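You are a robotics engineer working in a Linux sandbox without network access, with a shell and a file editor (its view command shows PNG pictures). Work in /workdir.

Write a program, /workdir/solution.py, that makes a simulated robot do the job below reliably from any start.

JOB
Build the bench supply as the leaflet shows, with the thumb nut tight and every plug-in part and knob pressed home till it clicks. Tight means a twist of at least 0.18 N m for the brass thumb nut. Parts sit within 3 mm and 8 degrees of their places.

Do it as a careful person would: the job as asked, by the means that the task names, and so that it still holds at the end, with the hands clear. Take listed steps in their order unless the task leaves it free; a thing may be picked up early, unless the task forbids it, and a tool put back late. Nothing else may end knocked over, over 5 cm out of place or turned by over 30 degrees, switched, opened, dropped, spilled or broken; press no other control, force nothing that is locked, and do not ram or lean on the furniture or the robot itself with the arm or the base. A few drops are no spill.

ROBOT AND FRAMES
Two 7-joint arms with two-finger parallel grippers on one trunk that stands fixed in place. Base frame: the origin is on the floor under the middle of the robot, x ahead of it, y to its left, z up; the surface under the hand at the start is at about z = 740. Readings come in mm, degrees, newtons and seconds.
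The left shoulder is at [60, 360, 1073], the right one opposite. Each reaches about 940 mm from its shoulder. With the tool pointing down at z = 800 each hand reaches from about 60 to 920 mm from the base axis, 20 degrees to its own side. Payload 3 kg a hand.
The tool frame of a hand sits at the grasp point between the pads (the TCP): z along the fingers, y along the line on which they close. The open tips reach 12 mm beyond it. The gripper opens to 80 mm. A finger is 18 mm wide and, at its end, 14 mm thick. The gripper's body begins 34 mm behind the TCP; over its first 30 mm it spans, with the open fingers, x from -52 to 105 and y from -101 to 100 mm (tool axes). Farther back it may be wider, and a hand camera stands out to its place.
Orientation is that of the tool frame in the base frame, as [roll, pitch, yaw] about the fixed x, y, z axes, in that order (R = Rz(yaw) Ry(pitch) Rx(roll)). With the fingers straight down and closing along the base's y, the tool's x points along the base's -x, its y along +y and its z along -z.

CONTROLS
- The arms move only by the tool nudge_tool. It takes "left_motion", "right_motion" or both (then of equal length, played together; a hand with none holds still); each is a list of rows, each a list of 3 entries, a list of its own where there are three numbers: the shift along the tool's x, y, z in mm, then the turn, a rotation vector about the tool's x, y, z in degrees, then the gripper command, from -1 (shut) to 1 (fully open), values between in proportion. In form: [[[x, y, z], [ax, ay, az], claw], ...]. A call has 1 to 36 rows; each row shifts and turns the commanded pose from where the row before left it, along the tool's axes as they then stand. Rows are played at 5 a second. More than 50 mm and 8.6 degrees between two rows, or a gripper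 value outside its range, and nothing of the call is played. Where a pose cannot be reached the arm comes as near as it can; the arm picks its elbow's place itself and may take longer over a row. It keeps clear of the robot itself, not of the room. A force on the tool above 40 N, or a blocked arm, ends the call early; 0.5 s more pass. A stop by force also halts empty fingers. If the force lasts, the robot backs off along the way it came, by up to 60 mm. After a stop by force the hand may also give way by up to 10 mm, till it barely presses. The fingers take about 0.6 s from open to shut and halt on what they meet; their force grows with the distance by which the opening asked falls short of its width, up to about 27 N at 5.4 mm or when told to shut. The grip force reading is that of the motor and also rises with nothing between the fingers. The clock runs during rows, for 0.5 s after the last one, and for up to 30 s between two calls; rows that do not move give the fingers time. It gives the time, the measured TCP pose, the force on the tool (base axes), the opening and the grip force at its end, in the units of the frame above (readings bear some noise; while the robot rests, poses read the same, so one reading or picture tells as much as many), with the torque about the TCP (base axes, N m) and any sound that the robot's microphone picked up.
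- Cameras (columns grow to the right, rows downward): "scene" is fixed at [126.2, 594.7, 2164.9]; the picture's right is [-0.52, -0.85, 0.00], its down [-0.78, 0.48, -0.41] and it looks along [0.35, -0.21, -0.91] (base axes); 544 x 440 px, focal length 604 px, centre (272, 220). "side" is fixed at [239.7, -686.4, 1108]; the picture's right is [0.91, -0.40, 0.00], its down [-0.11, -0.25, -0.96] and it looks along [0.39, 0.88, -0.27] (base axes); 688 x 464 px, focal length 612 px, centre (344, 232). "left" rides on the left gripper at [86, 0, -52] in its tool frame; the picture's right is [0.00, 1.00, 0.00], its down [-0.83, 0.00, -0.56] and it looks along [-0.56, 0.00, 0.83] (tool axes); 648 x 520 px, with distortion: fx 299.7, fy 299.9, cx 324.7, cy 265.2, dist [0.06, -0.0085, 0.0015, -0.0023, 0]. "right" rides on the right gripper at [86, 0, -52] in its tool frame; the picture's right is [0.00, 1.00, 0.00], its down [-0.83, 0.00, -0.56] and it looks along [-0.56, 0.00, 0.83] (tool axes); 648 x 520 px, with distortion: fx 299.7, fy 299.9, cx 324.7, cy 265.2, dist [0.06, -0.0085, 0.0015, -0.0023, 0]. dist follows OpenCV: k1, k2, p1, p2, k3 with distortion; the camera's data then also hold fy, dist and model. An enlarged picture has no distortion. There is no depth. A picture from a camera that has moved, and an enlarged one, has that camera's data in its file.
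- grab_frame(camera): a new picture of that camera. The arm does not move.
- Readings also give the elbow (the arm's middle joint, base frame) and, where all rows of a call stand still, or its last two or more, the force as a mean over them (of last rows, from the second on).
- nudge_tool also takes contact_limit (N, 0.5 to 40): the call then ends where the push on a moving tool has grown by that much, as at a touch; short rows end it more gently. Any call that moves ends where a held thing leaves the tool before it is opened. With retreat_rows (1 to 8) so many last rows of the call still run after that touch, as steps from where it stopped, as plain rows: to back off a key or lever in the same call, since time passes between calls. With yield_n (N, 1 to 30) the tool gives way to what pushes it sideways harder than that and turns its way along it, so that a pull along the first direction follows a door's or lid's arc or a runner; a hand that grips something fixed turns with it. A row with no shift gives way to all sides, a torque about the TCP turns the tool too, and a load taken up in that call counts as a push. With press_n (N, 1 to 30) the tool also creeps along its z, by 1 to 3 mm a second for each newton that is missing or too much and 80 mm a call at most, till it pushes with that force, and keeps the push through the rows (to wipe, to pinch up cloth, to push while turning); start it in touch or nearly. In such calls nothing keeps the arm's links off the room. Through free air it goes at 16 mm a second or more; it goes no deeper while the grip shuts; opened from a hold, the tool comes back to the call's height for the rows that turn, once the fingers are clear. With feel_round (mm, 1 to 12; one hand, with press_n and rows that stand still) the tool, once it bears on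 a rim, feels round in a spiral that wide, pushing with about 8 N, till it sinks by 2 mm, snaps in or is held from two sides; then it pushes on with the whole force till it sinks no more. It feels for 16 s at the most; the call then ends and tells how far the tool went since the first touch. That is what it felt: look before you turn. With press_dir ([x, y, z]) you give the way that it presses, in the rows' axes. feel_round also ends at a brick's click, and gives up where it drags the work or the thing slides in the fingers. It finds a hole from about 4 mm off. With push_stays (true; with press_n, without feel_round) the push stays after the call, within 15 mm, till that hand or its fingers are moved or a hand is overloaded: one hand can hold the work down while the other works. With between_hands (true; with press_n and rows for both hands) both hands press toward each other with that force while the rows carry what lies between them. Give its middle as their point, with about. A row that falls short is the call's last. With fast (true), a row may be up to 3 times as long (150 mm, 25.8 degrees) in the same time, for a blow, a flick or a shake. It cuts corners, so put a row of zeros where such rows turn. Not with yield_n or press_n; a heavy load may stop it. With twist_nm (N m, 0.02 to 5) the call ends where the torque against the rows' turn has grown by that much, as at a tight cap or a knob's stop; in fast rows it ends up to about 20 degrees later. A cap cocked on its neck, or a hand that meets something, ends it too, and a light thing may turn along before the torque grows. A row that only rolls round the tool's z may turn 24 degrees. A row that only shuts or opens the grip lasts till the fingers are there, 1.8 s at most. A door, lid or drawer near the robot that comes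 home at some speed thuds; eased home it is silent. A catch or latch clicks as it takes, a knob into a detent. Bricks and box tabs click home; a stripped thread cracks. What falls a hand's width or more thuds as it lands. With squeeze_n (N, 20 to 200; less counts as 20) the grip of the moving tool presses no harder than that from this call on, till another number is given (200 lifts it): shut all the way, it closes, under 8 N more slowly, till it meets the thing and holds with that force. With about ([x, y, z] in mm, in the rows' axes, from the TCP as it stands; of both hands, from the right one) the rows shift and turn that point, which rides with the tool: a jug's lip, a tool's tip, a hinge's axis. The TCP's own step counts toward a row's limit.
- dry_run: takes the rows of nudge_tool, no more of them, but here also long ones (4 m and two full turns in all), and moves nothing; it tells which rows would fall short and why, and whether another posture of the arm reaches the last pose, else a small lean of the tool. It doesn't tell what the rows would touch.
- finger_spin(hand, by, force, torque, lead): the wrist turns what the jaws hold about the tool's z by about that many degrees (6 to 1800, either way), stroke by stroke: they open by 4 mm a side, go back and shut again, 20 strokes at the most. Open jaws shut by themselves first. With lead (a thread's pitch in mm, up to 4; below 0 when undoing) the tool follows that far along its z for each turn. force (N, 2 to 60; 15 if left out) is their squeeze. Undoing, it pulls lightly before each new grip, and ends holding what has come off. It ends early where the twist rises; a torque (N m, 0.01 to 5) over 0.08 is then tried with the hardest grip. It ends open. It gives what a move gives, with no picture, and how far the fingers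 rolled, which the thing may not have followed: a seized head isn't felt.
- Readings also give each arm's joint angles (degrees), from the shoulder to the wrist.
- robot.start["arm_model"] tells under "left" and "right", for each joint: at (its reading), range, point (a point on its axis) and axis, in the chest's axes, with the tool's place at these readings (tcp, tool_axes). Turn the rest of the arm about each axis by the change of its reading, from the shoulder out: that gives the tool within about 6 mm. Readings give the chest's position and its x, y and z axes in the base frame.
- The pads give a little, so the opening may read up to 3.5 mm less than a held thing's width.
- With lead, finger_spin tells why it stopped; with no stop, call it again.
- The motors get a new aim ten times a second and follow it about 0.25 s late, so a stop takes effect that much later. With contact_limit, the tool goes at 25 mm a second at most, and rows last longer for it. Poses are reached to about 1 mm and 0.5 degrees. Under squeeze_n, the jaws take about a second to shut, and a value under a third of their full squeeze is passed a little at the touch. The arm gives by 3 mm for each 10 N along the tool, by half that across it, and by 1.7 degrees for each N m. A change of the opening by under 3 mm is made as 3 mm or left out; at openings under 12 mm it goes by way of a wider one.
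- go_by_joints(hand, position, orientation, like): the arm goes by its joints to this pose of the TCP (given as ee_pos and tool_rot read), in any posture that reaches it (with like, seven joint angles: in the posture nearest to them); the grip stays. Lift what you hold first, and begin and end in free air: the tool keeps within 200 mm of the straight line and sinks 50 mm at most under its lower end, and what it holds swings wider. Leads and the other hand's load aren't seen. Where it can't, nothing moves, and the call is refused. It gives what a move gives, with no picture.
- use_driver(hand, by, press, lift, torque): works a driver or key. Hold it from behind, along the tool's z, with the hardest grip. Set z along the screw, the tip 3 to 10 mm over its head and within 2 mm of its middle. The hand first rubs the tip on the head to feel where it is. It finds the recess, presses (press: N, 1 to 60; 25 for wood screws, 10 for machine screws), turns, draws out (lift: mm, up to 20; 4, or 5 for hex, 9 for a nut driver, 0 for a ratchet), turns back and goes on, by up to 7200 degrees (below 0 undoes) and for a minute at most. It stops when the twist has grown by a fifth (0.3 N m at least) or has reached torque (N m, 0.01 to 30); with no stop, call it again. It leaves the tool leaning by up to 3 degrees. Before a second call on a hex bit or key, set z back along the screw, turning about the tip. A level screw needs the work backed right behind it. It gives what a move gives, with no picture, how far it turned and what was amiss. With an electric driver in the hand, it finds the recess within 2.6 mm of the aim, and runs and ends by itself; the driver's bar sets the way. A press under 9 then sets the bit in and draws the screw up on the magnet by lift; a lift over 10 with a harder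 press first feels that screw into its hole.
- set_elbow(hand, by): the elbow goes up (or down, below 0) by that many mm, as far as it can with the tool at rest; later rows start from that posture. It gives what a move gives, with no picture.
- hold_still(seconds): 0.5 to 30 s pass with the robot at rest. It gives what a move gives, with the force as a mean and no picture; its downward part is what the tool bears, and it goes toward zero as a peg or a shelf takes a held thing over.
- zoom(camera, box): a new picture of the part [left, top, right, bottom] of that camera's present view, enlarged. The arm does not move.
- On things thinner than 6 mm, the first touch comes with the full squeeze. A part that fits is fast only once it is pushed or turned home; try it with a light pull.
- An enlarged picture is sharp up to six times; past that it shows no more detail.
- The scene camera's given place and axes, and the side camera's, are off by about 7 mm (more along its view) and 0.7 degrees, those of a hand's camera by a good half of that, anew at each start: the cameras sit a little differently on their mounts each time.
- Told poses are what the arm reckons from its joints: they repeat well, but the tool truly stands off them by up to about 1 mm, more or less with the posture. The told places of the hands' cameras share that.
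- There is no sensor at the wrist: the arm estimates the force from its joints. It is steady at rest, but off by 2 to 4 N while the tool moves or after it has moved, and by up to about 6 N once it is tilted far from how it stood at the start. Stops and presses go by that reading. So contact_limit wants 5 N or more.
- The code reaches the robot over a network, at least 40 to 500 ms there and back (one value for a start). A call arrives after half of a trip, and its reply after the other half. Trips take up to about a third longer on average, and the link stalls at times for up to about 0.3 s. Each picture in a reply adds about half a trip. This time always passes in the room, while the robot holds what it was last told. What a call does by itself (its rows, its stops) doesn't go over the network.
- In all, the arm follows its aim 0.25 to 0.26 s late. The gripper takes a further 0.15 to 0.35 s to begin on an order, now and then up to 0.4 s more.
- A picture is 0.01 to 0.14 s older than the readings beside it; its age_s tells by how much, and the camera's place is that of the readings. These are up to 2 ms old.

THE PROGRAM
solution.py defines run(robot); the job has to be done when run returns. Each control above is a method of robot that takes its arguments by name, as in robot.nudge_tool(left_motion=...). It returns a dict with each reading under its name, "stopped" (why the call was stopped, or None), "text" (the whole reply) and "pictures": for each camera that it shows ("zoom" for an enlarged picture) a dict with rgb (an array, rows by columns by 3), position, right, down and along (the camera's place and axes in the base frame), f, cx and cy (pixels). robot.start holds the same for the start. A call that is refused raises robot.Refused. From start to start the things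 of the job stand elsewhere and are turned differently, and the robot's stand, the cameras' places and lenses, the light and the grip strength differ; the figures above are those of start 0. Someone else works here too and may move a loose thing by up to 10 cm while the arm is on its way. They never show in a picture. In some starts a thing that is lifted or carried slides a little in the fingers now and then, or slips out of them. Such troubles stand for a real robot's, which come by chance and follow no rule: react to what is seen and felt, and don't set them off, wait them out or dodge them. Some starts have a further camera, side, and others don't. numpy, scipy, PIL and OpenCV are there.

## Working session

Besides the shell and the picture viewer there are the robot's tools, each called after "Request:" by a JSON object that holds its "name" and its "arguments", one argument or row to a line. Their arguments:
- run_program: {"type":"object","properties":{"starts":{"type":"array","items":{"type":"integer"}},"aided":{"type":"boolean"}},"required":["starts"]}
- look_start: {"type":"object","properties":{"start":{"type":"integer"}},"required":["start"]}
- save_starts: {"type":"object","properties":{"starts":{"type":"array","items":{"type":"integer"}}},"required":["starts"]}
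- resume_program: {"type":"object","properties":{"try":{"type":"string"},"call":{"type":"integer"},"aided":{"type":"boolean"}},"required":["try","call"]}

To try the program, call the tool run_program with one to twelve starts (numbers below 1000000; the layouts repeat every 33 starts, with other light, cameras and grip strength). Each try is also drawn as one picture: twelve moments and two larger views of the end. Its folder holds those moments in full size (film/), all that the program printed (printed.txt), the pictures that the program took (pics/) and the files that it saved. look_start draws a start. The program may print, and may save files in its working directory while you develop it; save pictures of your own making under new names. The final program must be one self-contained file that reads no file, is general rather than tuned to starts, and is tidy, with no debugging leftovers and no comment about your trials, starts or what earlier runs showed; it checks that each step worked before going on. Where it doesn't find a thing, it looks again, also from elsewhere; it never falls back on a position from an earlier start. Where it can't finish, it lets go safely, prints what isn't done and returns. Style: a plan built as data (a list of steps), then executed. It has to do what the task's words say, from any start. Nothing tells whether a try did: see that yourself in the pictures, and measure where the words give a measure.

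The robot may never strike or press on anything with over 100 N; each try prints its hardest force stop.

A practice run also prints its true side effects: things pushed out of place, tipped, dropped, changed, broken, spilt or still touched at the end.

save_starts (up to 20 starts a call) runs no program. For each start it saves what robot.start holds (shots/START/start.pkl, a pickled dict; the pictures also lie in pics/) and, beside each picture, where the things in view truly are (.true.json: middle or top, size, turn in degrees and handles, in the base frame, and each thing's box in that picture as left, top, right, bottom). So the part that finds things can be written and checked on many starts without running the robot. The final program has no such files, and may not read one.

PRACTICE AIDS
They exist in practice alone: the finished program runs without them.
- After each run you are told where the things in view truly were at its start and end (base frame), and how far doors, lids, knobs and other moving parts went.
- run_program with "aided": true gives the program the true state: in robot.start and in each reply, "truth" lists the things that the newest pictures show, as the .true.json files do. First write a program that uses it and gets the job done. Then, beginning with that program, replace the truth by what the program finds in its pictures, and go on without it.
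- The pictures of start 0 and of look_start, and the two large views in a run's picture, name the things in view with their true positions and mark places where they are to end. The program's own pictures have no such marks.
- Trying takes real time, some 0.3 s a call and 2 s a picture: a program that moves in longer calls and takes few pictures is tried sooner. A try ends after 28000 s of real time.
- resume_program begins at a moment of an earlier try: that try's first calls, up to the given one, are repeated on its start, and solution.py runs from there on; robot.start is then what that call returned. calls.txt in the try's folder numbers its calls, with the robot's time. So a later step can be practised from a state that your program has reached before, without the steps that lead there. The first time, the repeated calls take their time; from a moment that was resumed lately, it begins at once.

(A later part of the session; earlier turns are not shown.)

```bash
cd /workdir && cat src/j_steps.py src/l_job.py
```

```text
# ---------------------------------------------------------------- the plan

@dataclass
class Step:
    """A part's place on the board, with the heights of its foot as it enters and once it is home."""
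    action: str
    kind: Kind
    place: tuple
    mouth: float
    floor: float
    most_lean: float = 35

    @property
    def travel(self):
        return self.mouth - self.floor

    def seat(self, board):
        return board @ shift(*self.place, self.floor + self.kind.height / 2)


PITCH = 1.0
PLAN = [
    Step('lay', RING, (-103, 60), 52, 0),
    Step('lay', DISC, (-103, 60), 52, 28.3, 20),
    Step('screw', NUT, (-103, 60), 52, 40, 6),
    Step('press', FAN, (112, 60), 10, 0),
    Step('press', REGULATOR, (-20, 60), 8, 0),
    Step('press', REGULATOR, (45, 60), 8, 0),
    Step('press', RECTIFIER, (-118, -6), 5, 0),
    Step('press', CAPACITOR, (-72, -2), 7, 0),
    Step('press', CAPACITOR, (-32, -2), 7, 0),
    Step('press', CAPACITOR, (8, -2), 7, 0),
    Step('press', CAPACITOR, (48, -2), 7, 0),
    Step('press', RELAY, (125, -6), 8, 0),
    Step('press', RELAY, (87, -6), 8, 0),
    Step('press', RED_FUSE, (-122, -64), 13, 2),
    Step('press', BLUE_FUSE, (-88, -64), 13, 2),
    Step('press', YELLOW_FUSE, (-54, -64), 13, 2),
    Step('press', TERMINAL, (-10, -66), 8, 0),
    Step('press', TERMINAL, (34, -66), 8, 0),
    Step('press', RED_KNOB, (80, -66), 21, 9),
    Step('press', WHITE_KNOB, (122, -66), 21, 9),
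]


# ---------------------------------------------------------------- doing the job

class Job:
    """Carries out the steps of a plan."""

    def __init__(self, robot, plan):
        readings, self.bench = dict(robot.start), Bench([step.kind for step in plan])
        self.left, self.right = (Arm(robot, side, readings, self.bench) for side in ('left', 'right'))
        self.left.other, self.right.other = self.right, self.left
        self.lookout = Lookout(self.bench, self.left, self.right)

    def planner(self, step, part):
        return Planner(self.left, self.right, step, step.seat(self.bench.board), self.bench.obstacles(part))

    def holder(self):
        return self.left if self.left.load else self.right if self.right.load else None

    def set_up(self):
        for _ in range(3):
            try:
                return self.lookout.set_up()
            except Trouble as trouble:
                print(f'Setting up: {trouble}')
                self.recover()
        raise Missing('the bench cannot be made out')

    def choose(self, kind):
        """The handiest loose part of a kind, or one that lies on the board; any that are lost are looked for."""
        parts = [part for part in self.bench.parts if part.kind is kind and not part.seated]
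        for _ in SWEEPS:
            if any(part.pose is None for part in parts):
                self.lookout.search_all()
        parts = [part for part in parts if part.pose is not None]
        if not parts:
            raise Missing(f'no {kind.name} is to be seen')
        return min(parts, key=lambda part: (not self.bench.is_over_board(part.pose), part.setbacks,
                                            np.linalg.norm(part.pose[:2, 3] - STAGE)))

    def carry_out(self, step):
        """Brings a part home, by whatever move comes next from where it is."""
        self.left.barred, self.right.barred, self.bench.clicked = [], [], False
        for _ in range(30):
            arm, part = self.holder(), None
            try:
                part = arm.load if arm else self.choose(step.kind)
                planner = self.planner(step, part)
                if arm is None and self.retake(step, part, planner):
                    return
                elif arm is None:
                    self.pick(part, planner)
                elif arm.unsure:
                    self.lookout.search_near(self.let_go(arm, planner))
                elif arm is self.left and planner.fit(grasp_held(arm)):
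                    return self.fit(step, planner)
                elif arm is self.right and planner.offer(grasp_held(arm)):
                    self.hand_over(planner)
                else:
                    self.put_down(arm, planner)
            except Trouble as trouble:
                print(f'{step.kind.name}: {trouble}')
                if part:
                    part.setbacks += 1
                    if arm and arm.load and part.setbacks % 3 == 0:
                        arm.unsure = True
                self.recover()
        raise Missing('too many tries')

    def recover(self):
        """Gets the hands clear, and looks for a part that has left one: right below, if that is the board."""
        for arm in (self.left, self.right):
            with suppress(Trouble):
                arm.play(arm.still(2))
                lost = arm.opening < 3 and arm.load
                if lost:
                    pose = self.bench.ground().drop(lost.kind, np.array([arm.pose @ arm.hold]))[0]
                    arm.load, arm.unsure = None, False
                self.get_clear(arm)
                if lost and self.bench.is_over_board(pose):
                    lost.pose = pose
                elif lost:
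                    self.lookout.search_near(pose[:3, 3])

    def get_clear(self, arm):
        if self.bench.obstacles().room(arm.pose, arm.boxes(), 15) < 15:
            arm.back_off(shift(0, 0, 50) @ arm.pose)

    def finish(self, step):
        """Lets go of what is still held in a step, and takes the hands out of the way."""
        arm = self.holder()
        with suppress(Trouble, Missing):
            if arm:
                self.let_go(arm, self.planner(step, arm.load))
        for arm in (self.left, self.right):
            with suppress(Trouble, Missing):
                if arm.load:
                    arm.touch(shift(0, 0, self.bench.table - arm.pose[2, 3]) @ arm.pose, 6)
                    arm.release(arm.opening + 20)
                self.get_clear(arm)
                arm.park()

    def pick(self, part, planner, aside=False):
        """Looks at a loose part from close by and takes it; aside if it is only in the way."""
        lookout, ground = self.lookout, self.bench.ground()

        def best_way():
            return not aside and planner.pick(part.pose, ground) or planner.snatch(part.kind, part.pose, ground)

        choice = best_way()
        arm = choice.arm if choice else lookout.nearest(part.pose[:3, 3])
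        arm.other.park()
        views = lookout.inspect(arm, part, heading(choice.tool) + 180 if choice else arm.bearing(part.pose[:3, 3]))
        for again in range(4):
            if views:
                views = lookout.examine(part, views[-2:])
                choice = best_way()
            if not choice:
                return self.make_room(part, planner, not aside)
            hover = choice.tool @ shift(0, 0, -HOVER)
            if again and choice.arm is arm and max(gap(arm.pose, hover)) < 20:
                break
            arm = choice.arm
            arm.other.park()
            arm.open(choice.grasp.width + SLACK + 10)
            arm.travel(hover)
            views.append(arm.look(part.pose[:3, 3], part.kind.radius + 25))
        self.take(arm, choice.tool, choice.grasp)
        arm.load, arm.hold, arm.up, part.pose = part, inverse(arm.pose) @ part.pose, arm.pose[2, :3], None
        arm.unsure, self.bench.snags = choice.grasp.entry == 'askew', self.bench.snags[:0]
        arm.rise(HOVER)
        if not arm.unsure:
            lookout.gauge(arm, (2, 0.4, 2, 1, 6, 1) if choice.grasp.entry != 'other' else (3, 1, 3, 12, 12, 8))

    def make_room(self, part, planner, wanted):
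        """Slides a part that can't be taken to an opener place, or else lifts a neighbour of a wanted one away."""
        bench = self.bench
        bench.snags, part.setbacks = bench.snags[:0], part.setbacks + 1
        others = [other for other in bench.placed(part)
                  if wanted and not other.seated and gap(other.pose, part.pose)[0] < 120]
        choice = (part.setbacks % 2 or not others) and planner.drag(part.kind, part.pose, bench.ground())
        if choice:
            return self.drag(part, choice)
        if others:
            other = min(others, key=lambda other: (other.setbacks, gap(other.pose, part.pose)[0]))
            other.setbacks += 1
            return self.pick(other, self.planner(planner.step, other), aside=True)
        self.lookout.doubt(part)
        raise Trouble(f'there is no way to take the {part.kind.name}')

    def drag(self, part, choice):
        arm = choice.arm
        arm.other.park()
        arm.shut()
        arm.travel(choice.tool @ shift(0, 0, -HOVER))
        if arm.touch(choice.tool @ shift(0, 0, 5), 6) > 2:
            arm.press(7, [shift(choice.by) @ arm.pose])
            part.pose = shift(choice.by) @ part.pose
        arm.back_off()

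    def take(self, arm, tool, grasp):
        """Moves a hand along its fingers to a pose, and shuts it on a part."""
        width = grasp.width
        least = 0.7 * (grasp.kind.shape.size.min() if grasp.entry == 'askew' else width) - 4
        arm.open(width + SLACK)
        arm.line_up(tool @ shift(0, 0, -24), tool[:3, 2], 0.6)
        try:
            if arm.touch(tool) > 2.5:
                if not arm.other.load:
                    tips = [(0, side * (arm.opening / 2 + 7), TIP) for side in (-1, 1)]
                    self.bench.snags = np.vstack([self.bench.snags, carry(arm.pose, tips)])
                raise Trouble('the fingers met something')
            arm.shut()
            if not max(3, least) < arm.opening < width + 3:
                raise Trouble(f'the jaws shut to {arm.opening:.0f} mm instead of {width:.0f} mm')
        except Trouble:
            arm.open(width + SLACK)
            arm.back_off()
            raise

    def hand_over(self, planner):
        """Passes the part from the right hand to the left one, which takes it from its top."""
        left, right = self.left, self.right
        offer = planner.offer(grasp_held(right))
        left.park()
        right.travel(offer.giver)
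        self.lookout.gauge(right, (2, 0.4, 2, 1, 6, 1))
        offer = planner.offer(grasp_held(right))
        if not offer:
            raise Trouble('it has moved in the fingers')
        right.travel(offer.giver)
        left.open(offer.grasp.width + SLACK)
        left.travel(offer.tool @ shift(0, 0, -HOVER))
        guess = right.pose @ right.hold
        self.lookout.gauge(right, [1.5] * 6, left.look(guess[:3, 3], planner.kind.radius + 12))
        seen = right.pose @ right.hold
        if max(gap(seen, guess)) > 6:
            raise Trouble('it has moved in the fingers')
        self.take(left, seen @ offer.grasp.pose, offer.grasp)
        left.load, left.hold, right.load = right.load, inverse(left.pose) @ seen, None
        left.up = left.hold[:3, 2] if planner.kind.rests_on(RESTS[0]) else -Z
        right.open(right.opening + SLACK + 2)
        right.back_off()
        right.park()
        self.lookout.gauge(left, (1.5, 0.4, 1.5, 1, 3, 1))

    def put_down(self, arm, planner):
        """Sets the part down where it can be taken better."""
        choice = planner.put_down(arm, grasp_held(arm), self.bench.ground())
        if not choice:
            return self.lookout.search_near(self.let_go(arm, planner))
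        arm.other.park()
        arm.travel(shift(0, 0, 30) @ choice.tool)
        arm.touch(choice.tool, 6)
        part = arm.load
        part.pose = arm.pose @ arm.hold
        arm.release(arm.opening + SLACK + 2)

    def let_go(self, arm, planner):
        """Lowers what a hand holds onto a free spot by touch, and gives that spot."""
        tool = planner.let_go(arm, self.bench.ground())
        arm.other.park()
        arm.travel(shift(0, 0, 1.5 * arm.load.kind.radius + 20) @ tool)
        arm.touch(tool, 6)
        arm.release(arm.opening + 20)
        return tool[:3, 3]

    def fit(self, step, planner):
        """Lines the part up over its place, puts it home and checks that it is there."""
        left, bench, lookout = self.left, self.bench, self.lookout
        self.right.park()
        choice = planner.fit(grasp_held(left))
        way = inverse(step.seat(bench.board)) @ choice.tool @ left.hold
        for height in (max(step.travel + 12, 65), step.travel + 12):
            aim = shift(0, 0, height) @ step.seat(bench.board) @ way @ inverse(left.hold)
            if height > step.travel + 12 or gap(left.pose, aim)[0] > 70:
                left.travel(aim)
            else:
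                left.follow([aim], contact_limit=10)
            view = left.look()
            lookout.gauge(left, (1.5, 0.3, 1.5, 0.7, 3, 0.7), view)
            lookout.check_board(view)
            seat = step.seat(bench.board) @ way
            home = seat @ inverse(left.hold)
            if max(gap(home, choice.tool)) > 5 or not planner.fit(grasp_held(left)):
                raise Trouble('it has moved in the fingers')
        left.line_up(shift(0, 0, step.travel + 2.5) @ home, -Z, 0.25)
        if left.touch(home, 7, 1.5) > step.travel - 1 and not bench.clicked:
            left.press(12, feel_round=3)
        self.put_home(step, seat, choice.grasp)

    def retake(self, step, part, planner):
        """If a part stands in its place but is not yet fast, takes hold of it there and puts it home."""
        if np.linalg.norm((part.pose - planner.seat)[:2, 3]) > 12 or part.setbacks % 4 == 0:
            return False
        left, height = self.left, self.lookout.height_in(part, planner.seat, step.travel)
        choice = next(filter(None, (planner.fit(grasp) for grasp in grasps_of(step.kind) if grasp.possible)), None)
        if height is None or choice is None:
            return False
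        tool = shift(0, 0, height) @ choice.tool
        left.open(choice.grasp.width + SLACK)
        left.travel(tool @ shift(0, 0, -HOVER))
        self.take(left, tool, choice.grasp)
        left.load, left.hold, left.up, part.pose = part, inverse(choice.grasp.pose), left.pose[2, :3], None
        self.put_home(step, choice.tool @ left.hold, choice.grasp)
        return True

    def put_home(self, step, seat, grasp):
        """Does a step's action with the part that has entered its place, and checks the result."""
        part = self.left.load
        getattr(self, step.action)(step, seat, grasp.width + SLACK)
        if not self.lookout.is_home(part, seat) and not (step.action == 'press' and self.bench.clicked):
            raise Trouble('it is not at its place')
        part.pose, part.seated = seat, True

    def height_over(self, seat):
        """How far the part in the left hand is from its seat."""
        return gap(self.left.pose @ self.left.hold, seat)[0]

    def lay(self, step, seat, opening):
        if self.height_over(seat) > 1.5:
            self.left.press(8)
        if self.height_over(seat) > 3:
            self.withdraw(step)
        self.left.rise(2)
        self.left.release(opening)

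    def press(self, step, seat, opening):
        """Presses the part in with the grip, and then with the fingertips, till it clicks."""
        left, part = self.left, self.left.load
        left.push(seat @ inverse(left.hold), 29, feels=2)
        if not self.bench.clicked:
            self.lookout.gauge(left, (1.5, 0.3, 3, 0.7, 4, 0.7))
            if self.height_over(seat) > max(3.5, step.travel - 3):
                self.withdraw(step)
        part.pose = seat
        left.release(opening)
        top = on_fingertips(left.pose, carry(seat, Z * step.kind.height / 2))
        for force in (28, 34):
            if not self.bench.clicked:
                left.shut()
                left.follow([shift(0, 0, step.travel + 8) @ top])
                left.touch(top, 7, 1.5)
                left.push(top, force)
                left.rise(HOVER)
        if not self.bench.clicked:
            raise Trouble('it does not click')

    def screw(self, step, seat, opening):
        """Spins the nut down its bolt till the twist has risen, and then twists it as hard as the pads grip."""
        left, part = self.left, self.left.load
        left.press(6)
        if self.height_over(seat) > step.travel - 2:
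            self.withdraw(step)
        home = np.r_[seat[:2, 3], (seat @ inverse(left.hold))[2, 3]]
        turns, rises = (left.pose[2, 3] - home[2]) / PITCH, 0
        left.load, part.pose = None, seat
        for _ in range(12):
            reply = left.call('finger_spin', hand='left', by=1800, force=15, torque=0.25, lead=PITCH)
            turns -= reply['fingers rolled'] / 360
            rises += 'twist' in str(reply['stopped']) and turns < 1.5
            left.open(left.opening)
            left.unwind()
            upright = (swing(left.pose[:3, 2], -Z) @ left.pose)[:3, :3]
            left.line_up(frame(upright, home + PITCH * max(turns, 0) * Z), -Z, 0.5)
            if rises == 2 or turns < -4:
                break
        left.shut()
        left.play([[[0, 0, 0], [0, 0, 4], left.claw]] * 10 + left.still(2))
        left.release(opening + 6)
        if turns > 1.5:
            raise Trouble('it does not go down its bolt')

    def withdraw(self, step):
        """Lifts a part off a place that it has not entered, unless it holds fast there after all."""
        if self.left.touch(shift(0, 0, step.travel + 10) @ self.left.pose, 14) < step.travel + 4:
            raise Trouble('it does not enter')


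def run(robot):
    job, left_to_do = Job(robot, PLAN), list(PLAN)
    try:
        job.set_up()
        while left_to_do:
            job.carry_out(left_to_do[0])
            left_to_do.pop(0)
    except Missing as reason:
        print(f'Stopped, as {reason}. Not done:', ', '.join(step.kind.name for step in left_to_do))
    job.finish((left_to_do or PLAN)[0])
```

```bash
cd /workdir && cat src/i_plan.py
```

```text
# ---------------------------------------------------------------- planning

SLACK, HOVER = 6.0, 45.0
STAGE = np.array([410, 60])
HAND_OVER_COST, PUT_DOWN_COST, DETOUR_COST = 1.5, 5.0, 8.5


@dataclass(eq=False)
class Grasp:
    """The tool's pose in a part's frame.

    entry names the end or side that the fingers come from; doubt is how far off (mm) the pose may be."""
    kind: Kind
    pose: np.ndarray
    width: float
    cost: float = 0.0
    entry: str = 'other'
    doubt: float = 1.2

    @cached_property
    def boxes(self):
        return hand_boxes(self.width - 1, self.width + SLACK)

    @cached_property
    def possible(self):
        own, boxes = Obstacles(self.kind.shape.surface), hand_boxes(self.width + 1.6, self.width + SLACK)
        return self.width < 70 and own.room(self.pose @ shift(0, 0, 2), boxes, 1) > 0.4


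@cache
def grasps_of(kind):
    """The grasps of a kind of part, but for those that its symmetry repeats."""
    entries = []
    for direction, width, breadth, low, high in kind.grips:
        face, half = turn(Z, direction - 90) @ shift(0, 0, (low + high) / 2), (high - low) / 2
        entries += [('top', face @ turn(Y, 180), width, half, breadth), ('bottom', face, width, half, breadth),
                    ('side', face @ turn(Y, 90), width, breadth, half)]
    if kind.rests_on(RESTS[0]) and kind.height > 15.5 and kind is not RING:
        x, y = kind.shape.size[:2] / 2 * (0.75 if kind.round else 1)
        entries += [('other', turn(X, 90), kind.height, y, x), ('other', turn(X, 90) @ turn(Y, 90), kind.height, x, y)]
    grasps = []
    for entry, facing, width, deep, wide in entries:
        offsets = {0}
        if entry == 'side':
            offsets |= {wide - k for k in (-3, -1.5, 0, 2, 4, 7) if k < wide} | {min(0, 7 - wide)}
        stances = list(itertools.product(sorted(offsets), (0, 15, -15, 30, -30, 45, -45)))
        if entry == 'top' and 9 <= wide <= 14:
            stances += [(offset, 0) for offset in (-9, -4, 4, 9)]
        for (offset, lean), overlap, flip in itertools.product(stances, (6, 7, 8, 10, 12, 14, 17, 20), (0, 180)):
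            across = min(offset + 9, wide) - max(offset - 9, -wide)
            pivot = min(overlap / 2, deep)
            pose = (facing @ shift(offset, 0, pivot - deep) @ turn(Y, lean) @ turn(Z, flip)
                    @ shift(0, 0, overlap - pivot - TIP))
            cost = (0.1 * abs(min(17, 2 * deep + 7) - overlap) + 0.25 * max(0, 9 - overlap)
                    + 0.12 * max(0, min(13, 2 * wide) - across) + (abs(lean) / 15) ** 1.5 * 0.4
                    + 0.1 * abs(offset) * (entry == 'top'))
            grasps.append(Grasp(kind, pose, width, cost, entry))
    return sorted(grasps, key=lambda grasp: grasp.cost)


def grasp_held(arm):
    """The grasp in which an arm holds its part."""
    kind, pose = arm.load.kind, inverse(arm.hold)
    across = carry(arm.hold, kind.shape.surface)
    across = across[(abs(across[:, 0]) < 9) & (across[:, 2] < TIP), 1]
    square = abs(pose[2, 1]) < 0.09 and (kind.round or abs(pose[:2, 1]).max() > 0.996)
    entry = 'other' if not square else 'top' if pose[2, 2] < -0.68 else 'bottom' if pose[2, 2] > 0.68 else 'side'
    return Grasp(kind, pose, np.ptp(across) if len(across) else arm.opening, 0, entry, 0)


SLANTS = [(pointing(yaw, lean) @ turn(X, roll), abs(lean) / 30 + abs(roll) / 20)
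          for yaw in range(0, 360, 10) for lean in (0, 12, -12, 24, -20, 36, 46) for roll in (0, 12, -12)]


def askew_grasps(kind, pose, facing, cost, ground):
    """The grasps of a lying part with the tool turned a given way, in which both pads get a firm hold."""
    facing, points = frame(facing[:3, :3], pose[:3, 3]), carry(pose, kind.shape.surface)
    x, y, z = carry(inverse(facing), points).T
    low = pose[2, 3] + 2 if kind.round and abs(pose[2, 2]) < 0.7 else points[:, 2].max() - 4
    along = abs(facing[:3, 1] @ pose[:3, :3])
    askew = np.degrees(np.arccos(min(1, max(along[2], np.hypot(*along[:2])) if kind.round else along.max())))
    for offset in np.linspace(-0.54, 0.54, 7) * kind.radius:
        between = abs(x - offset) < 10
        tool = facing @ shift(offset, (y[between].max() + y[between].min()) / 2, -TIP)
        tips = fingertips(tool, np.ptp(y[between]))
        deepest = min((tips[:, 2] - ground.under(tips) - 1.5).min() / -tool[2, 2], z.min() + 24)
        for less in (0, 2, 4, 6):
            held = between & (z < deepest - less + 1.5)
            firm = held & (z < deepest - less - 0.5) & (abs(x - offset) < 8.5)
            if not firm.any() or np.ptp(y[held]) < 0.8 * kind.shape.size.min():
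                continue
            width, middle = np.ptp(y[held]), (y[held].max() + y[held].min()) / 2
            tool = facing @ shift(offset, middle, deepest - less - TIP)
            touched = [points[firm & (side * (y - middle) > width / 2 - 2.5)] for side in (-1, 1)]
            corner = on_fingertips(tool, (0, 0, 0))[2, 3]
            if all((side[:, 2] < low).any() and side[:, 2].max() > tool[2, 3] - corner + 2.5 for side in touched):
                off = np.linalg.norm(sum(side[:, :2].mean(0) for side in touched) / 2 - pose[:2, 3])
                yield Grasp(kind, inverse(pose) @ tool, width, cost + askew / 15 + off / 5 + less / 8, 'askew')


@dataclass
class Choice:
    """A possible move: its cost, the tool's pose, and the grasp and arm that it uses.

    giver is the other hand's pose in a hand-over, and by the way that a dragged part goes."""
    cost: float
    tool: np.ndarray
    grasp: Grasp = None
    arm: Arm = None
    giver: np.ndarray = None
    by: np.ndarray = None


def cheapest(choices):
    return min(filter(None, choices), key=lambda choice: choice.cost, default=None)


class Planner:
    """Chooses how one part gets from where it is to its seat, among given obstacles."""

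    def __init__(self, left, right, step, seat, obstacles):
        self.left, self.right, self.step, self.kind = left, right, step, step.kind
        self.seat, self.obstacles, self.round_seat = seat, obstacles, obstacles.near(seat[:3, 3], 170)
        self.strains, self.fits, self.offers, self.meetings = {}, {}, {}, {}

    def strain(self, arm, tool):
        """The cost of an arm's postures at a pose and on the way in; infinite if out of reach."""
        key = arm.side, (tool[:3, :3] * 20).round().astype(int).tobytes(), (tool[:3, 3] // 12).tobytes()
        if key not in self.strains:
            joints = arm.linkage.solve(tool)
            before = None if joints is None else arm.linkage.solve(tool @ shift(0, 0, -HOVER), joints)
            strain = np.inf if before is None else max(map(arm.linkage.strain, (joints, before)))
            barred = any(np.less(gap(tool, goal), (90, 10)).all() for goal in arm.barred)
            self.strains[key] = 2 * strain if strain < 1.1 and not barred else np.inf
        return self.strains[key]

    def fit(self, grasp):
        """The left hand's best pose for putting the part home in a grasp."""
        if grasp not in self.fits:
            best = None
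            if grasp.entry == 'top' and angle(grasp.pose[:3, 2], -Z) < self.step.most_lean:
                tools = self.seat @ self.kind.turns @ grasp.pose
                for tool in sorted(tools, key=lambda tool: tool[0, 0] + 0.3 * tool[1, 0]):
                    room = self.round_seat.room(tool, grasp.boxes)
                    cost = 0.25 * max(0, 5 - room) + 0.1 * (1 + tool[0, 0])
                    if room > 0.3 + grasp.doubt and (best is None or cost < best.cost):
                        best = cheapest([best, Choice(cost + self.strain(self.left, tool), tool, grasp)])
            self.fits[grasp] = best if best and best.cost < np.inf else None
        return self.fits[grasp]

    def meeting(self, giving, taking):
        """The cost and the part's pose of the best place for two grasps to meet."""
        between = inverse(giving.pose) @ taking
        key = (between[:3, :3] * 8).round().astype(int).tobytes()
        if key not in self.meetings:
            level = swing(giving.pose[:3, 2] - taking[:3, 2], Y)
            poses = [shift(400, 40, self.left.bench.table + height) @ turn(Z, yaw) @ turn(Y, roll) @ level
                     for height in (80, 120, 170) for yaw in (0, -20, 20) for roll in range(0, 360, 15)]
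            costs = [2 + (pose @ giving.pose)[2, 2] + (pose @ taking)[2, 2] + pose[2, 3] / 400 - 2.7 for pose in poses]
            found = []
            for cost, pose in sorted(zip(costs, poses), key=lambda pair: pair[0])[:90]:
                if cost < min((c for c, _ in found), default=3) and all(
                        self.obstacles.room(pose @ tool, giving.boxes, 15) >= 15 for tool in (giving.pose, taking)):
                    cost += self.strain(self.right, pose @ giving.pose)
                    cost += self.strain(self.left, pose @ taking) if cost < np.inf else 0
                    found += [(cost, pose @ giving.pose)] if cost < 5 else []
            self.meetings[key] = min(found, key=lambda pair: pair[0], default=None)
        return self.meetings[key]

    def offer(self, giving):
        """The best way for the left hand to take the part from above out of the right one."""
        if giving not in self.offers:
            best, options = None, []
            if giving.entry in ('side', 'bottom'):
                spin = turn(Z, np.degrees(np.arctan2(giving.pose[1, 1], giving.pose[0, 1])))
                turns = spin @ self.kind.turns[::6] if self.kind.round else self.kind.turns
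                tops = [grasp for grasp in grasps_of(self.kind)
                        if grasp.entry == 'top' and grasp.possible and grasp.pose[2, 2] < -0.8]
                for _, group in itertools.groupby(sorted(tops, key=lambda top: top.width), lambda top: top.width):
                    group = [(top, way @ top.pose) for top in group for way in turns]
                    rooms = room_between(giving.pose, giving.boxes, np.array([pose for _, pose in group]), group[0][0].boxes)
                    options += [(top.cost + 0.2 * max(0, 4 - room) + 0.8 * (abs(pose[:3, 1] @ giving.pose[:3, 1]) < 0.5),
                                 top, pose) for (top, pose), room in zip(group, rooms) if room > 0.8 + giving.doubt]
            for cost, top, pose in sorted(options, key=lambda option: option[0]):
                if best and cost >= best.cost:
                    break
                fit = self.fit(top)
                cost += fit.cost if fit else PUT_DOWN_COST if self.kind.rests_on(RESTS[0]) else np.inf
                meeting = cost < (best.cost if best else np.inf) and self.meeting(giving, pose)
                if meeting:
                    best = cheapest([best, Choice(cost + max(meeting[0], 0), meeting[1] @ inverse(giving.pose) @ pose,
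                                                  Grasp(self.kind, pose, top.width, 0, 'top'), self.left, meeting[1])])
            self.offers[giving] = best
        return self.offers[giving]

    def onward(self, arm, grasp):
        """The cost of getting the part home from an arm's grasp."""
        if arm is self.left and self.fit(grasp):
            return self.fit(grasp).cost
        if arm is self.right and self.offer(grasp):
            return HAND_OVER_COST + self.offer(grasp).cost
        return DETOUR_COST

    def cost_of_taking(self, arm, grasp, tool, ground, near):
        """What a grasp of a loose part costs for want of room and reach; infinite if it can't be done."""
        tips = fingertips(tool, grasp.width)
        if (tips[:, 2] - ground.under(tips)).min() < 1.2 or not grasp.possible:
            return np.inf
        room = near.room(tool, grasp.boxes, 4)
        if room < 1.2:
            return np.inf
        return 0.2 * (4 - room) + self.strain(arm, tool) + 0.3 * (gap(arm.pose, tool)[1] > 10)

    def pick(self, pose, ground, limit=np.inf):
        """The best way to take the part squarely from a pose, if one costs less than limit."""
        grasps, near = grasps_of(self.kind), self.obstacles.near(pose[:3, 3], 190)
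        if self.kind.round:
            x, y = pose[2 if abs(pose[2, 2]) < 0.995 else 0, :2]
            pose = pose @ turn(Z, np.degrees(np.arctan2(-x, y)))
        tools = (pose @ self.kind.turns)[:, None] @ np.array([grasp.pose for grasp in grasps])
        options, best = [], None
        for way, number in zip(*np.nonzero((tools[..., 2, 2] < -0.55) & (abs(tools[..., 2, 1]) < 0.5))):
            grasp, tool = grasps[number], tools[way, number]
            cost = grasp.cost + 1.5 * (1 + tool[2, 2])
            options += [(cost + DETOUR_COST * (grasp.entry != 'top'), cost, self.left, grasp, tool),
                        (cost + (HAND_OVER_COST if grasp.entry in ('side', 'bottom') else DETOUR_COST),
                         cost, self.right, grasp, tool)]
        for bound, cost, arm, grasp, tool in sorted(options, key=lambda option: option[0]):
            if bound >= limit:
                break
            cost += self.cost_of_taking(arm, grasp, tool, ground, near)
            if cost < limit and cost + self.onward(arm, grasp) < limit:
                limit = cost + self.onward(arm, grasp)
                best = Choice(limit, tool, grasp, arm)
        return best

    def snatch(self, kind, pose, ground):
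        """The best way to lift a part out of a tight place, with the jaws askew to it if need be."""
        near, best = self.obstacles.near(pose[:3, 3], 190), None
        options = [grasp for facing, cost in SLANTS for grasp in askew_grasps(kind, pose, facing, cost, ground)]
        for grasp in sorted(options, key=lambda grasp: grasp.cost):
            if best and grasp.cost >= best.cost:
                break
            for arm in (self.left, self.right):
                cost = grasp.cost + self.cost_of_taking(arm, grasp, pose @ grasp.pose, ground, near)
                best = cheapest([best, Choice(cost, pose @ grasp.pose, grasp, arm)]) if cost < np.inf else best
        return best

    def drag(self, kind, pose, ground):
        """The best way to slide a part toward an opener place, with shut fingertips on its top."""
        near, boxes, points = self.obstacles.near(pose[:3, 3], 260), hand_boxes(0, 0), carry(pose, kind.shape.surface)
        middle, foot = pose[:3, 3], points[:, 2].min()
        top = np.r_[middle[:2], points[np.linalg.norm((points - middle)[:, :2], axis=1) < 7, 2].max()]
        solid, tall = (KDTree(near.points[near.points[:, 2] > height, :2]) for height in (foot + 3, top[2] + 30))

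        def openness(by):
            reach = min(np.linalg.norm((middle + by - arm.linkage.points[0])[:2]) for arm in (self.left, self.right))
            far, close = (things.query((middle + by)[:2])[0] for things in (tall, solid))
            return min(far, 120) + min(close, kind.radius + 25) - 0.7 * max(0, reach - 760)

        def slides(by):
            return ground.under(middle + by + 10 * unit(by)) > foot - 3 and all(
                solid.query((points[::4] + share * by)[:, :2])[0].min() > 2 for share in (0.3, 0.65, 1))

        def clear(arm, tool):
            return near.room(tool, boxes, 3) > 1.5 and self.strain(arm, tool) < np.inf

        ways = [carry(turn(Z, yaw), length * X) for length in (20, 35, 55) for yaw in range(0, 360, 15)]
        tools = [on_fingertips(facing, top) for facing, _ in sorted(SLANTS, key=lambda slant: slant[1])]
        starts = [(arm, tool) for tool in tools for arm in (self.left, self.right) if clear(arm, tool)]
        for by in sorted(filter(slides, ways), key=openness, reverse=True):
            for arm, tool in starts:
                if clear(arm, shift(by / 2) @ tool) and clear(arm, shift(by) @ tool):
                    return Choice(0, tool, arm=arm, by=by)
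        return None

    def free_spots(self, ground):
        """Flat spots that both arms reach, the roomiest first."""
        front = self.left.bench.mat[0, 3] - 255
        spots = np.array([(x, y, 0) for x in np.arange(front, 620, 15) for y in range(-140, 220, 15)], float)
        spots[:, 2] = ground.under(spots)
        spots = spots[np.ptp(ground.under(spots[:, None] + 55 * DIRECTIONS), axis=1) < 1]
        tall = self.obstacles.points[self.obstacles.points[:, 2] > self.left.bench.table + 13][::5]
        room = np.array([np.linalg.norm(tall[:, :2] - spot[:2], axis=1).min() for spot in spots])
        worth = np.minimum(room, 130) - 0.15 * np.linalg.norm(spots[:, :2] - STAGE, axis=1)
        while len(spots):
            spot = spots[worth.argmax()]
            yield spot
            apart = np.linalg.norm(spots - spot, axis=1) > 70
            spots, worth = spots[apart], worth[apart]

    def let_go(self, arm, ground):
        """A tool's pose with the fingertips on a free spot, in which the held part hangs as it lay."""
        level = swing(carry(DOWN, arm.up), Z) @ DOWN
        for spot in itertools.islice(self.free_spots(ground), 4):
            tools = [on_fingertips(turn(Z, yaw) @ tilt, spot + 2 * Z)
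                     for tilt in (level, DOWN) for yaw in (0, 45, -45, 90, -90, 180)]
            for tool in tools:
                if self.obstacles.room(shift(0, 0, 6) @ tool, hand_boxes(0, 80)) > 5 and self.strain(arm, tool) < 1.5:
                    return tool
        raise Trouble('there is no room to set it down')

    def put_down(self, arm, grasp, ground):
        """Where to put the part down so that the rest of its way is easiest."""
        best = None
        spin = np.eye(4)
        if self.kind.round:
            across = grasp.pose[:3, 1] if abs(grasp.pose[2, 1]) < 0.7 else grasp.pose[:3, 0]
            spin = turn(Z, -np.degrees(np.arctan2(across[1], across[0])))
        rests = [rest @ spin @ way for rest in RESTS if self.kind.rests_on(rest) for way in (np.eye(4), turn(Z, 180))]
        for spot in itertools.islice(self.free_spots(ground), 4):
            for rest, yaw in itertools.product(rests, range(0, 360, 30)):
                pose = ground.drop(self.kind, np.array([shift(spot) @ turn(Z, yaw) @ rest]))[0]
                tool = pose @ grasp.pose
                roll = np.degrees(np.arcsin(tool[2, 1]))
                if tool[2, 2] > -0.6 or abs(roll) > 45:
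                    continue
                hanging = tool @ turn(X, roll * (abs(roll) > 5)) @ inverse(grasp.pose)
                tool = shift(0, 0, 0.8) @ ground.drop(self.kind, np.array([hanging]))[0] @ grasp.pose
                tool[2, 3] += max(0, 1.2 - self.obstacles.room(tool, grasp.boxes))
                if self.obstacles.room(tool, grasp.boxes) < 1:
                    continue
                cost = abs(roll) / 10 + (tool @ inverse(grasp.pose) - pose)[2, 3] / 3 + self.strain(arm, tool)
                limit = best.cost - cost - 0.2 if best else 30
                if cost < np.inf and limit > 0:
                    again = self.pick(pose, ground, min(limit, DETOUR_COST))
                    best = cheapest([best, Choice(cost + (again.cost if again else 20), tool, grasp, arm)])
            if best and best.cost < 12:
                break
        return best
```

```bash
cd /workdir && cat src/k_look.py src/g_room.py
```

```text
# ---------------------------------------------------------------- keeping track of things

SURVEY = {'left': [(-200, 0), (-200, 220), (-200, 400), (0, 400), (0, 250), (0, 30)],
          'right': [(-200, -430), (-200, -200), (-30, -250), (-30, -430)]}
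SWEEPS = [((-90, 30), 320, 0.6), (None, None, 0.5), ((40, -60), 280, 0.5), ((-60, -30), 260, 0.4)]


def settled(kind, views, pose, ground):
    """A part's pose, laid flat if it all but lies flat on level ground."""
    if kind is RING and pose[2, 2] < 0:
        pose = pose @ turn(X, 180)
    ups = [sign * pose[:3, k] for k in range(3) for sign in (-1, 1)]
    if kind.round:
        ups = [pose[:3, 2], -pose[:3, 2], unit(Z - pose[2, 2] * pose[:3, 2])]
    up = max(ups, key=lambda up: up[2])
    flat = ground.drop(kind, np.array([frame((swing(up, Z) @ pose)[:3, :3], pose[:3, 3])]))[0]
    if angle(up, Z) > 8 or abs(flat[2, 3] - pose[2, 3]) > 3 or np.ptp(ground.under(carry(flat, 0.6 * kind.rim))) > 1:
        return pose
    return refine(kind.shape, views, flat, (2, 2, 0.3, 0.3, 0.3, 4), (1.5, 1, 0.7))[0]


class Lookout:
    """Keeps what is known of the bench true to what the hands' cameras show."""

    def __init__(self, bench, left, right):
        self.bench, self.left, self.right = bench, left, right
        self.mirages, self.sweeps = [], itertools.cycle(SWEEPS)

    def overlook(self, arm, x, y, height=345):
        """A whole picture from high above a place."""
        pose = pointing(0, 15)
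        pose[:3, 3] = [x, y, self.bench.table + height] - carry(pose, arm.camera.mount[:3, 3])
        arm.travel(pose)
        return arm.look()

    def sight_hand(self, arm):
        """Pictures of a hand's fingers, which give its camera's place roughly."""
        views = []
        for opening in (60, 14):
            arm.open(opening)
            views.append(arm.look(arm.pose[:3, 3], 40))
            views[-1].unhide()
        sight_fingers(views)
        return views

    def calibrate(self, arm, finger_views, yaws):
        """Fits a hand's camera to pictures of the board from all round."""
        bench, views = self.bench, []
        for yaw in yaws:
            pose = arm.vantage(bench.board[:3, 3], 290, 34, [yaw, yaw - 15, yaw + 15])
            if pose is not None:
                arm.travel(pose)
                views.append(bench.mask(arm.look(bench.board[:3, 3], 175), fittings=False))
        board, support = calibrate(finger_views, views, bench.board)
        if support < 0.55:
            raise Trouble(f'the {arm.side} camera does not make out the board')
        return board

    def set_up(self):
        """Finds the board, the mat and the leaflet, calibrates both cameras and finds the parts."""
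        bench, left, right = self.bench, self.left, self.right
        right.park()
        views = [self.overlook(left, 440, y) for y in (480, 270, 60)]
        left.camera.tint = views[1].bench_tint()
        fingers = self.sight_hand(left)
        bench.board, support = find_board(views, bench.table + 28)
        if support < 0.4:
            raise Trouble('the board is not in sight')
        bench.board = self.calibrate(left, fingers, (0, 80, 170, -80))
        for view in views:
            bench.mask(view).hide(BOARD.solids[:2], bench.board, 2)
        bench.mat = find_mat(views, bench.board)[0]
        left.park()
        right.camera.tint = self.overlook(right, 440, -100).bench_tint()
        self.calibrate(right, self.sight_hand(right), (10, 50, 90, 130))
        views = self.survey()
        for view in views:
            view.hide(BOARD.solids[:2], bench.board, 2)
        bench.mat = find_mat(views, bench.board)[0]
        leaflet, support = find_leaflet(views, bench.mat)
        bench.leaflet = leaflet if support > 0.35 else bench.mat @ LEAFLET_ON_MAT
        self.identify(views)

    def survey(self, offset=(0, 0), height=345):
        """Pictures of the whole bench."""
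        views = []
        for arm in (self.right, self.left):
            arm.other.park()
            for spot in SURVEY[arm.side]:
                with suppress(Trouble):
                    views.append(self.overlook(arm, *(self.bench.mat[:2, 3] + spot + offset), height))
        return views

    def identify(self, views, least=0.0, around=None, spots=None):
        """Looks through pictures for the parts whose places are not known, everywhere or round a point.

        The board is left out, unless there is a list of spots on it that are to be tried as well."""
        bench = self.bench
        corners = (bench.mat[:2, 3] + [[-370, -590], [290, 570]]) if around is None else around[:2] + [[-170], [170]]
        lost = [part for part in bench.parts if part.pose is None and part not in (self.left.load, self.right.load)]
        for view in views:
            bench.mask(view).keep(TABLE_TOP, bench.mat)
            view.hide(BOARD.solids[:2] * (spots is None), bench.board)
        kinds = [part.kind for part in lost]
        for sighting in find_parts(kinds, views, corners, bench.ground(), self.mirages, spots or []):
            if sighting.worth > least:
                next(part for part in lost if part.kind is sighting.kind and part.pose is None).pose = sighting.pose

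    def search_all(self):
        """Looks for lost parts all over the bench, or closely all over the board; in another way each time."""
        offset, height, least = next(self.sweeps)
        if offset:
            return self.identify(self.survey(offset, height), least)
        spots = [(x, y, 12) for x in range(-135, 136, 18) for y in range(-90, 91, 18)]
        self.search_near(self.bench.board[:3, 3], least, list(carry(self.bench.board, spots)))

    def search_near(self, point, least=0.6, spots=()):
        """Looks round a place for parts that are lost."""
        arm = self.nearest(point)
        arm.other.park()
        views = []
        for aside in (-35, 35):
            pose = arm.vantage(point, 290, 15, arm.bearing(point) + np.array([aside, 0, -aside]))
            if pose is not None:
                arm.travel(pose)
                views.append(arm.look(point, 190))
        self.identify(views, 0.75, point)
        self.identify(views, least, point, spots)

    def doubt(self, part):
        """Looks for a part anew, with less trust in the sighting that has misled."""
        pose, part.pose = part.pose, None
        self.mirages.append((part.kind, pose))
        self.search_near(pose[:3, 3])

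    def nearest(self, point):
        return min((self.left, self.right), key=lambda arm: np.linalg.norm(point - arm.linkage.points[0]))

    def examine(self, part, views):
        """Fits a loose part to the last of some close pictures, and to all if it has not moved.

        Gives the pictures that still hold."""
        bench, point = self.bench, part.pose[:3, 3]
        views, ground = [bench.mask(view, part, point) for view in views], bench.ground()
        sighting = search_part(part.kind, views[-1:], point, ground, part.pose)
        moved = np.linalg.norm(sighting.pose[:3, 3] - point) > 5
        lenient = part.setbacks > 1 and ground.under(point) < bench.board[2, 3] - 1
        if sighting.firmness < (1.15 if moved else 0.75 if lenient else 0.92):
            self.doubt(part)
            raise Trouble(f'the {part.kind.name} is not where it was seen')
        if moved or len(views) == 1:
            views = views[-1:]
        else:
            sighting = search_part(part.kind, views, point, ground, sighting.pose)
        part.pose = settled(part.kind, views, sighting.pose, ground)
        return views

    def inspect(self, arm, part, yaw):
        """A close picture of a loose part, from aside of a given heading."""
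        point = part.pose[:3, 3]
        for distance in (170, 250):
            pose = arm.vantage(point, distance, 25, [*(yaw + np.array([60, -60, 30, -30, 0])), arm.bearing(point)])
            if pose is not None:
                arm.travel(pose)
                return [arm.look(point, part.kind.radius + 30)]
        return []

    def gauge(self, arm, spread, view=None):
        """Measures how a hand holds its part, and looks more widely if it has slid."""
        kind, guess = arm.load.kind, arm.pose @ arm.hold
        view = self.bench.mask(view or arm.look(guess[:3, 3], kind.radius + 15), at=guess[:3, 3])
        view.hide(finger_solids(arm.opening), arm.pose, 1.5)
        sighting = search_held(kind, [view], guess, arm.pose, spread)
        if sighting.support < 0.85:
            wider = search_held(kind, [view], guess, arm.pose, (6, 1.5, 6, 8, 25, 8))
            sighting = wider if wider.support > sighting.support + 0.08 else sighting
        arm.hold, arm.unsure = inverse(arm.pose) @ sighting.pose, sighting.support < 0.6
        if arm.unsure:
            raise Trouble('it is not in the fingers as it should be')

    def check_board(self, view):
        """Fits the board to a close picture of the left hand; looks for it anew if it has moved."""
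        pose, support = refine(BOARD, [self.past_load(view)], self.bench.board, (2, 2, 1.5, 0.3, 0.3, 0.6),
                               (2.5, 1.5, 0.9, 0.6, 0.4))
        if support < 0.6:
            self.find_board_again()
            raise Trouble('the board has moved')
        self.bench.move_board(pose)

    def past_load(self, view):
        """A picture of the left hand, masked for a look at the board."""
        self.bench.mask(view, fittings=False)
        if self.left.load:
            view.hide(self.left.load.kind.shape.solids, view.tool @ self.left.hold, 1.5)
        return view

    def find_board_again(self):
        bench = self.bench
        self.left.rise(60)
        view = self.overlook(self.left, *(bench.board[:2, 3] - [130, 0]))
        view.unhide()
        pose, support = find_board([view], bench.board[2, 3])
        if support > 0.4:
            bench.move_board(pose)
            bench.move_board(refine(BOARD, [self.past_load(view)], pose, (3, 3, 0.5, 0.2, 0.2, 1))[0])

    def height_in(self, part, seat, travel):
        """How high over its seat a close picture shows a part standing; None if it is not there."""
        self.right.park()
        views = [self.bench.mask(view, part, seat[:3, 3]) for view in self.inspect(self.left, part, 0)]
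        fits = [refine(part.kind.shape, views, shift(0, 0, height) @ seat, (0.7, 0.7, 2, 2, 2, 2), (2.5, 1.5, 1, 0.7))
                for height in np.arange(0, travel + 1, 4) if views]
        pose, support = max(fits, key=lambda fit: fit[1], default=(seat, 0))
        return max(0, pose[2, 3] - seat[2, 3]) if support > 0.62 else None

    def is_home(self, part, seat):
        """Whether a picture of the left hand shows a part at its seat. Notes where it is."""
        view = self.bench.mask(self.left.look(seat[:3, 3], part.kind.radius + 20), part, seat[:3, 3])
        part.pose, support = refine(part.kind.shape, [view], seat, (1, 1, 2, 2, 2, 2), (2.5, 1.5, 1, 0.7))
        return support > 0.5 and gap(part.pose, seat)[0] < 2.5 and angle(part.pose[:3, 2], Z) < 7


# ---------------------------------------------------------------- room for the hands

TIP = 12.3


def hand_boxes(inner, outer, load=None):
    """Boxes round a hand whose jaws move between two openings, with what lies behind each.

    Gives their middles and half sizes in the tool's frame; load is points that ride with it."""
    boxes = [((-x, -y, -280), (x, y, z)) for x, y, z in ((22, 103, -32), (27, 104, -50), (34, 106, -70), (78, 78, -112))]
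    boxes += [((low, -19, -260), (high, 19, z)) for low, high, z in ((-54, 0, -42), (0, 69, -62), (69, 110, -46))]
    for side in (-1, 1):
        for x, thick, z in ((9, 14.5, TIP), (10, 21, -5), (10.5, 27, -13)):
            near, far = sorted((side * inner / 2, side * (outer / 2 + thick)))
            boxes.append(((-x, near, -40), (x, far, z)))
    if load is not None:
        boxes.append((load.min(0), load.max(0)))
    low, high = np.array(boxes, np.float32).transpose(1, 0, 2)
    return (low + high) / 2, (high - low) / 2


def fingertips(tool, width):
    """The corners of the fingers' ends as they close on something of a given width."""
    return carry(tool, [(x, y * (width / 2 + out), TIP) for x in (-9, 9) for y in (-1, 1) for out in (1, 16)])


def on_fingertips(tool, point):
    """A tool's pose, shifted so that the lowest of its shut fingertips lies at a point."""
    return frame(tool[:3, :3], point) @ shift(9 * np.clip(10 * tool[2, 0], -1, 1), 0, -TIP)


def room_between(tool, boxes, other_tools, other_boxes):
    """The least distance between one hand and the other in each of its poses."""
    others = inverse(tool) @ other_tools
    own = np.broadcast_to(np.eye(3), (len(others), 3, 3))
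    theirs = others[:, :3, :3].transpose(0, 2, 1)
    axes = np.concatenate([own, theirs, unit(np.cross(own[:, :, None], theirs[:, None]).reshape(-1, 9, 3))], 1)
    turned = axes @ others[:, :3, :3]
    apart = (axes @ boxes[0].T)[..., None] - (turned @ other_boxes[0].T + axes @ others[:, :3, 3:])[:, :, None]
    spans = (abs(axes) @ boxes[1].T)[..., None] + (abs(turned) @ other_boxes[1].T)[:, :, None]
    real = np.linalg.norm(axes, axis=2)[..., None, None] > 0.5
    return np.where(real, abs(apart) - spans, -1e3).max(1).min((1, 2))


class Obstacles:
    """Points on things, and planes (normal and offset) that the hands keep in front of."""

    def __init__(self, points, planes=()):
        self.points, self.planes = np.float32(points).reshape(-1, 3), np.reshape(planes, (-1, 4))

    def near(self, point, radius):
        return Obstacles(self.points[np.linalg.norm(self.points[:, :2] - point[:2], axis=1) < radius], self.planes)

    def room(self, tool, boxes, enough=8.0):
        """How far the boxes of a hand stay from everything, up to enough."""
        middles, halves = boxes
        facing = self.planes[:, :3] @ tool[:3, :3]
        offsets = self.planes[:, :3] @ tool[:3, 3] + self.planes[:, 3]
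        room = (facing @ middles.T - abs(facing) @ halves.T + offsets[:, None]).min(initial=enough)
        points = np.float32(tool[:3, :3].T) @ (self.points - np.float32(tool[:3, 3])).T
        points = points[:, points[2] < (middles + halves)[:, 2].max() + enough]
        for middle, half in zip(middles, halves):
            close = points[:, abs(points[0] - middle[0]) < half[0] + enough]
            room = (abs(close - middle[:, None]) - half[:, None]).max(0).min(initial=room)
        return room


@dataclass(eq=False)
class Part:
    """A part and its pose, which is None while it is held or has not been found."""
    kind: Kind
    pose: np.ndarray = None
    seated: bool = False
    setbacks: int = 0


class Bench:
    """What is known of where things are.

    snags are points where the fingers met something; clicked tells that a part was heard to go home."""

    def __init__(self, kinds):
        self.parts = [Part(kind) for kind in kinds]
        self.board = self.mat = self.leaflet = None
        self.snags, self.clicked = np.zeros((0, 3)), False

    @property
    def table(self):
        return 740 if self.board is None else self.board[2, 3] - 28

    def placed(self, without=None):
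        return [part for part in self.parts if part.pose is not None and part is not without]

    def is_over_board(self, pose):
        return (abs(carry(inverse(self.board), pose[:3, 3])[:2]) < BOARD.size[:2] / 2).all()

    def obstacles(self, without=None):
        things = [(BOARD, self.board), (MAT, self.mat), (SILL, self.mat)]
        things += [(part.kind.shape, part.pose) for part in self.placed(without)]
        planes = [(0, 0, 1, -self.table)]
        if self.leaflet is not None:
            things += [(LEAFLET, self.leaflet @ shift(-4, y, 4)) for y in (-6, 6)]
        if self.mat is not None:
            planes += [np.r_[-self.mat[:3, k], self.mat[:3, k] @ self.mat[:3, 3] + wall] for k, wall in enumerate(WALLS)]
        points = [carry(pose, shape.surface) for shape, pose in things if pose is not None]
        return Obstacles(np.vstack(points + [self.snags]), planes)

    def ground(self, parts=None):
        """The bench with some of the parts on it: the seated ones unless others are given."""
        parts = [part for part in self.parts if part.seated] if parts is None else parts
        things = [(BOARD.solids, self.board), (MAT.solids, self.mat)]
        return Ground(self.table, things + [(part.kind.shape.solids, part.pose) for part in parts])

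    def mask(self, view, part=None, at=None, fittings=True, loose=True):
        """Masks the fingers and known things other than a part; those behind a point at are left."""
        things = [([*LEAFLET.solids, LEAFLET_FOOT], self.leaflet, 3)]
        things += [(STANDS, self.mat, 0.3)] + [(FITTINGS, self.board, 0.3)] * fittings
        things += [(other.kind.shape.solids, other.pose, 0.7) for other in self.placed(part) if loose or other.seated]
        eye = view.pose[:3, 3]
        depth = np.inf if at is None else np.linalg.norm(at[:2] - eye[:2]) - 4
        view.unhide()
        view.hide(finger_solids(view.opening), view.tool, 1.5)
        for solids, pose, margin in things:
            if pose is not None:
                view.hide([solid for solid in solids
                           if np.linalg.norm(carry(pose, solid.corners.mean(0))[:2] - eye[:2]) < depth], pose, margin)
        return view

    def move_board(self, pose):
        for part in self.parts:
            if part.seated:
                part.pose = pose @ inverse(self.board) @ part.pose
        self.board = pose
```

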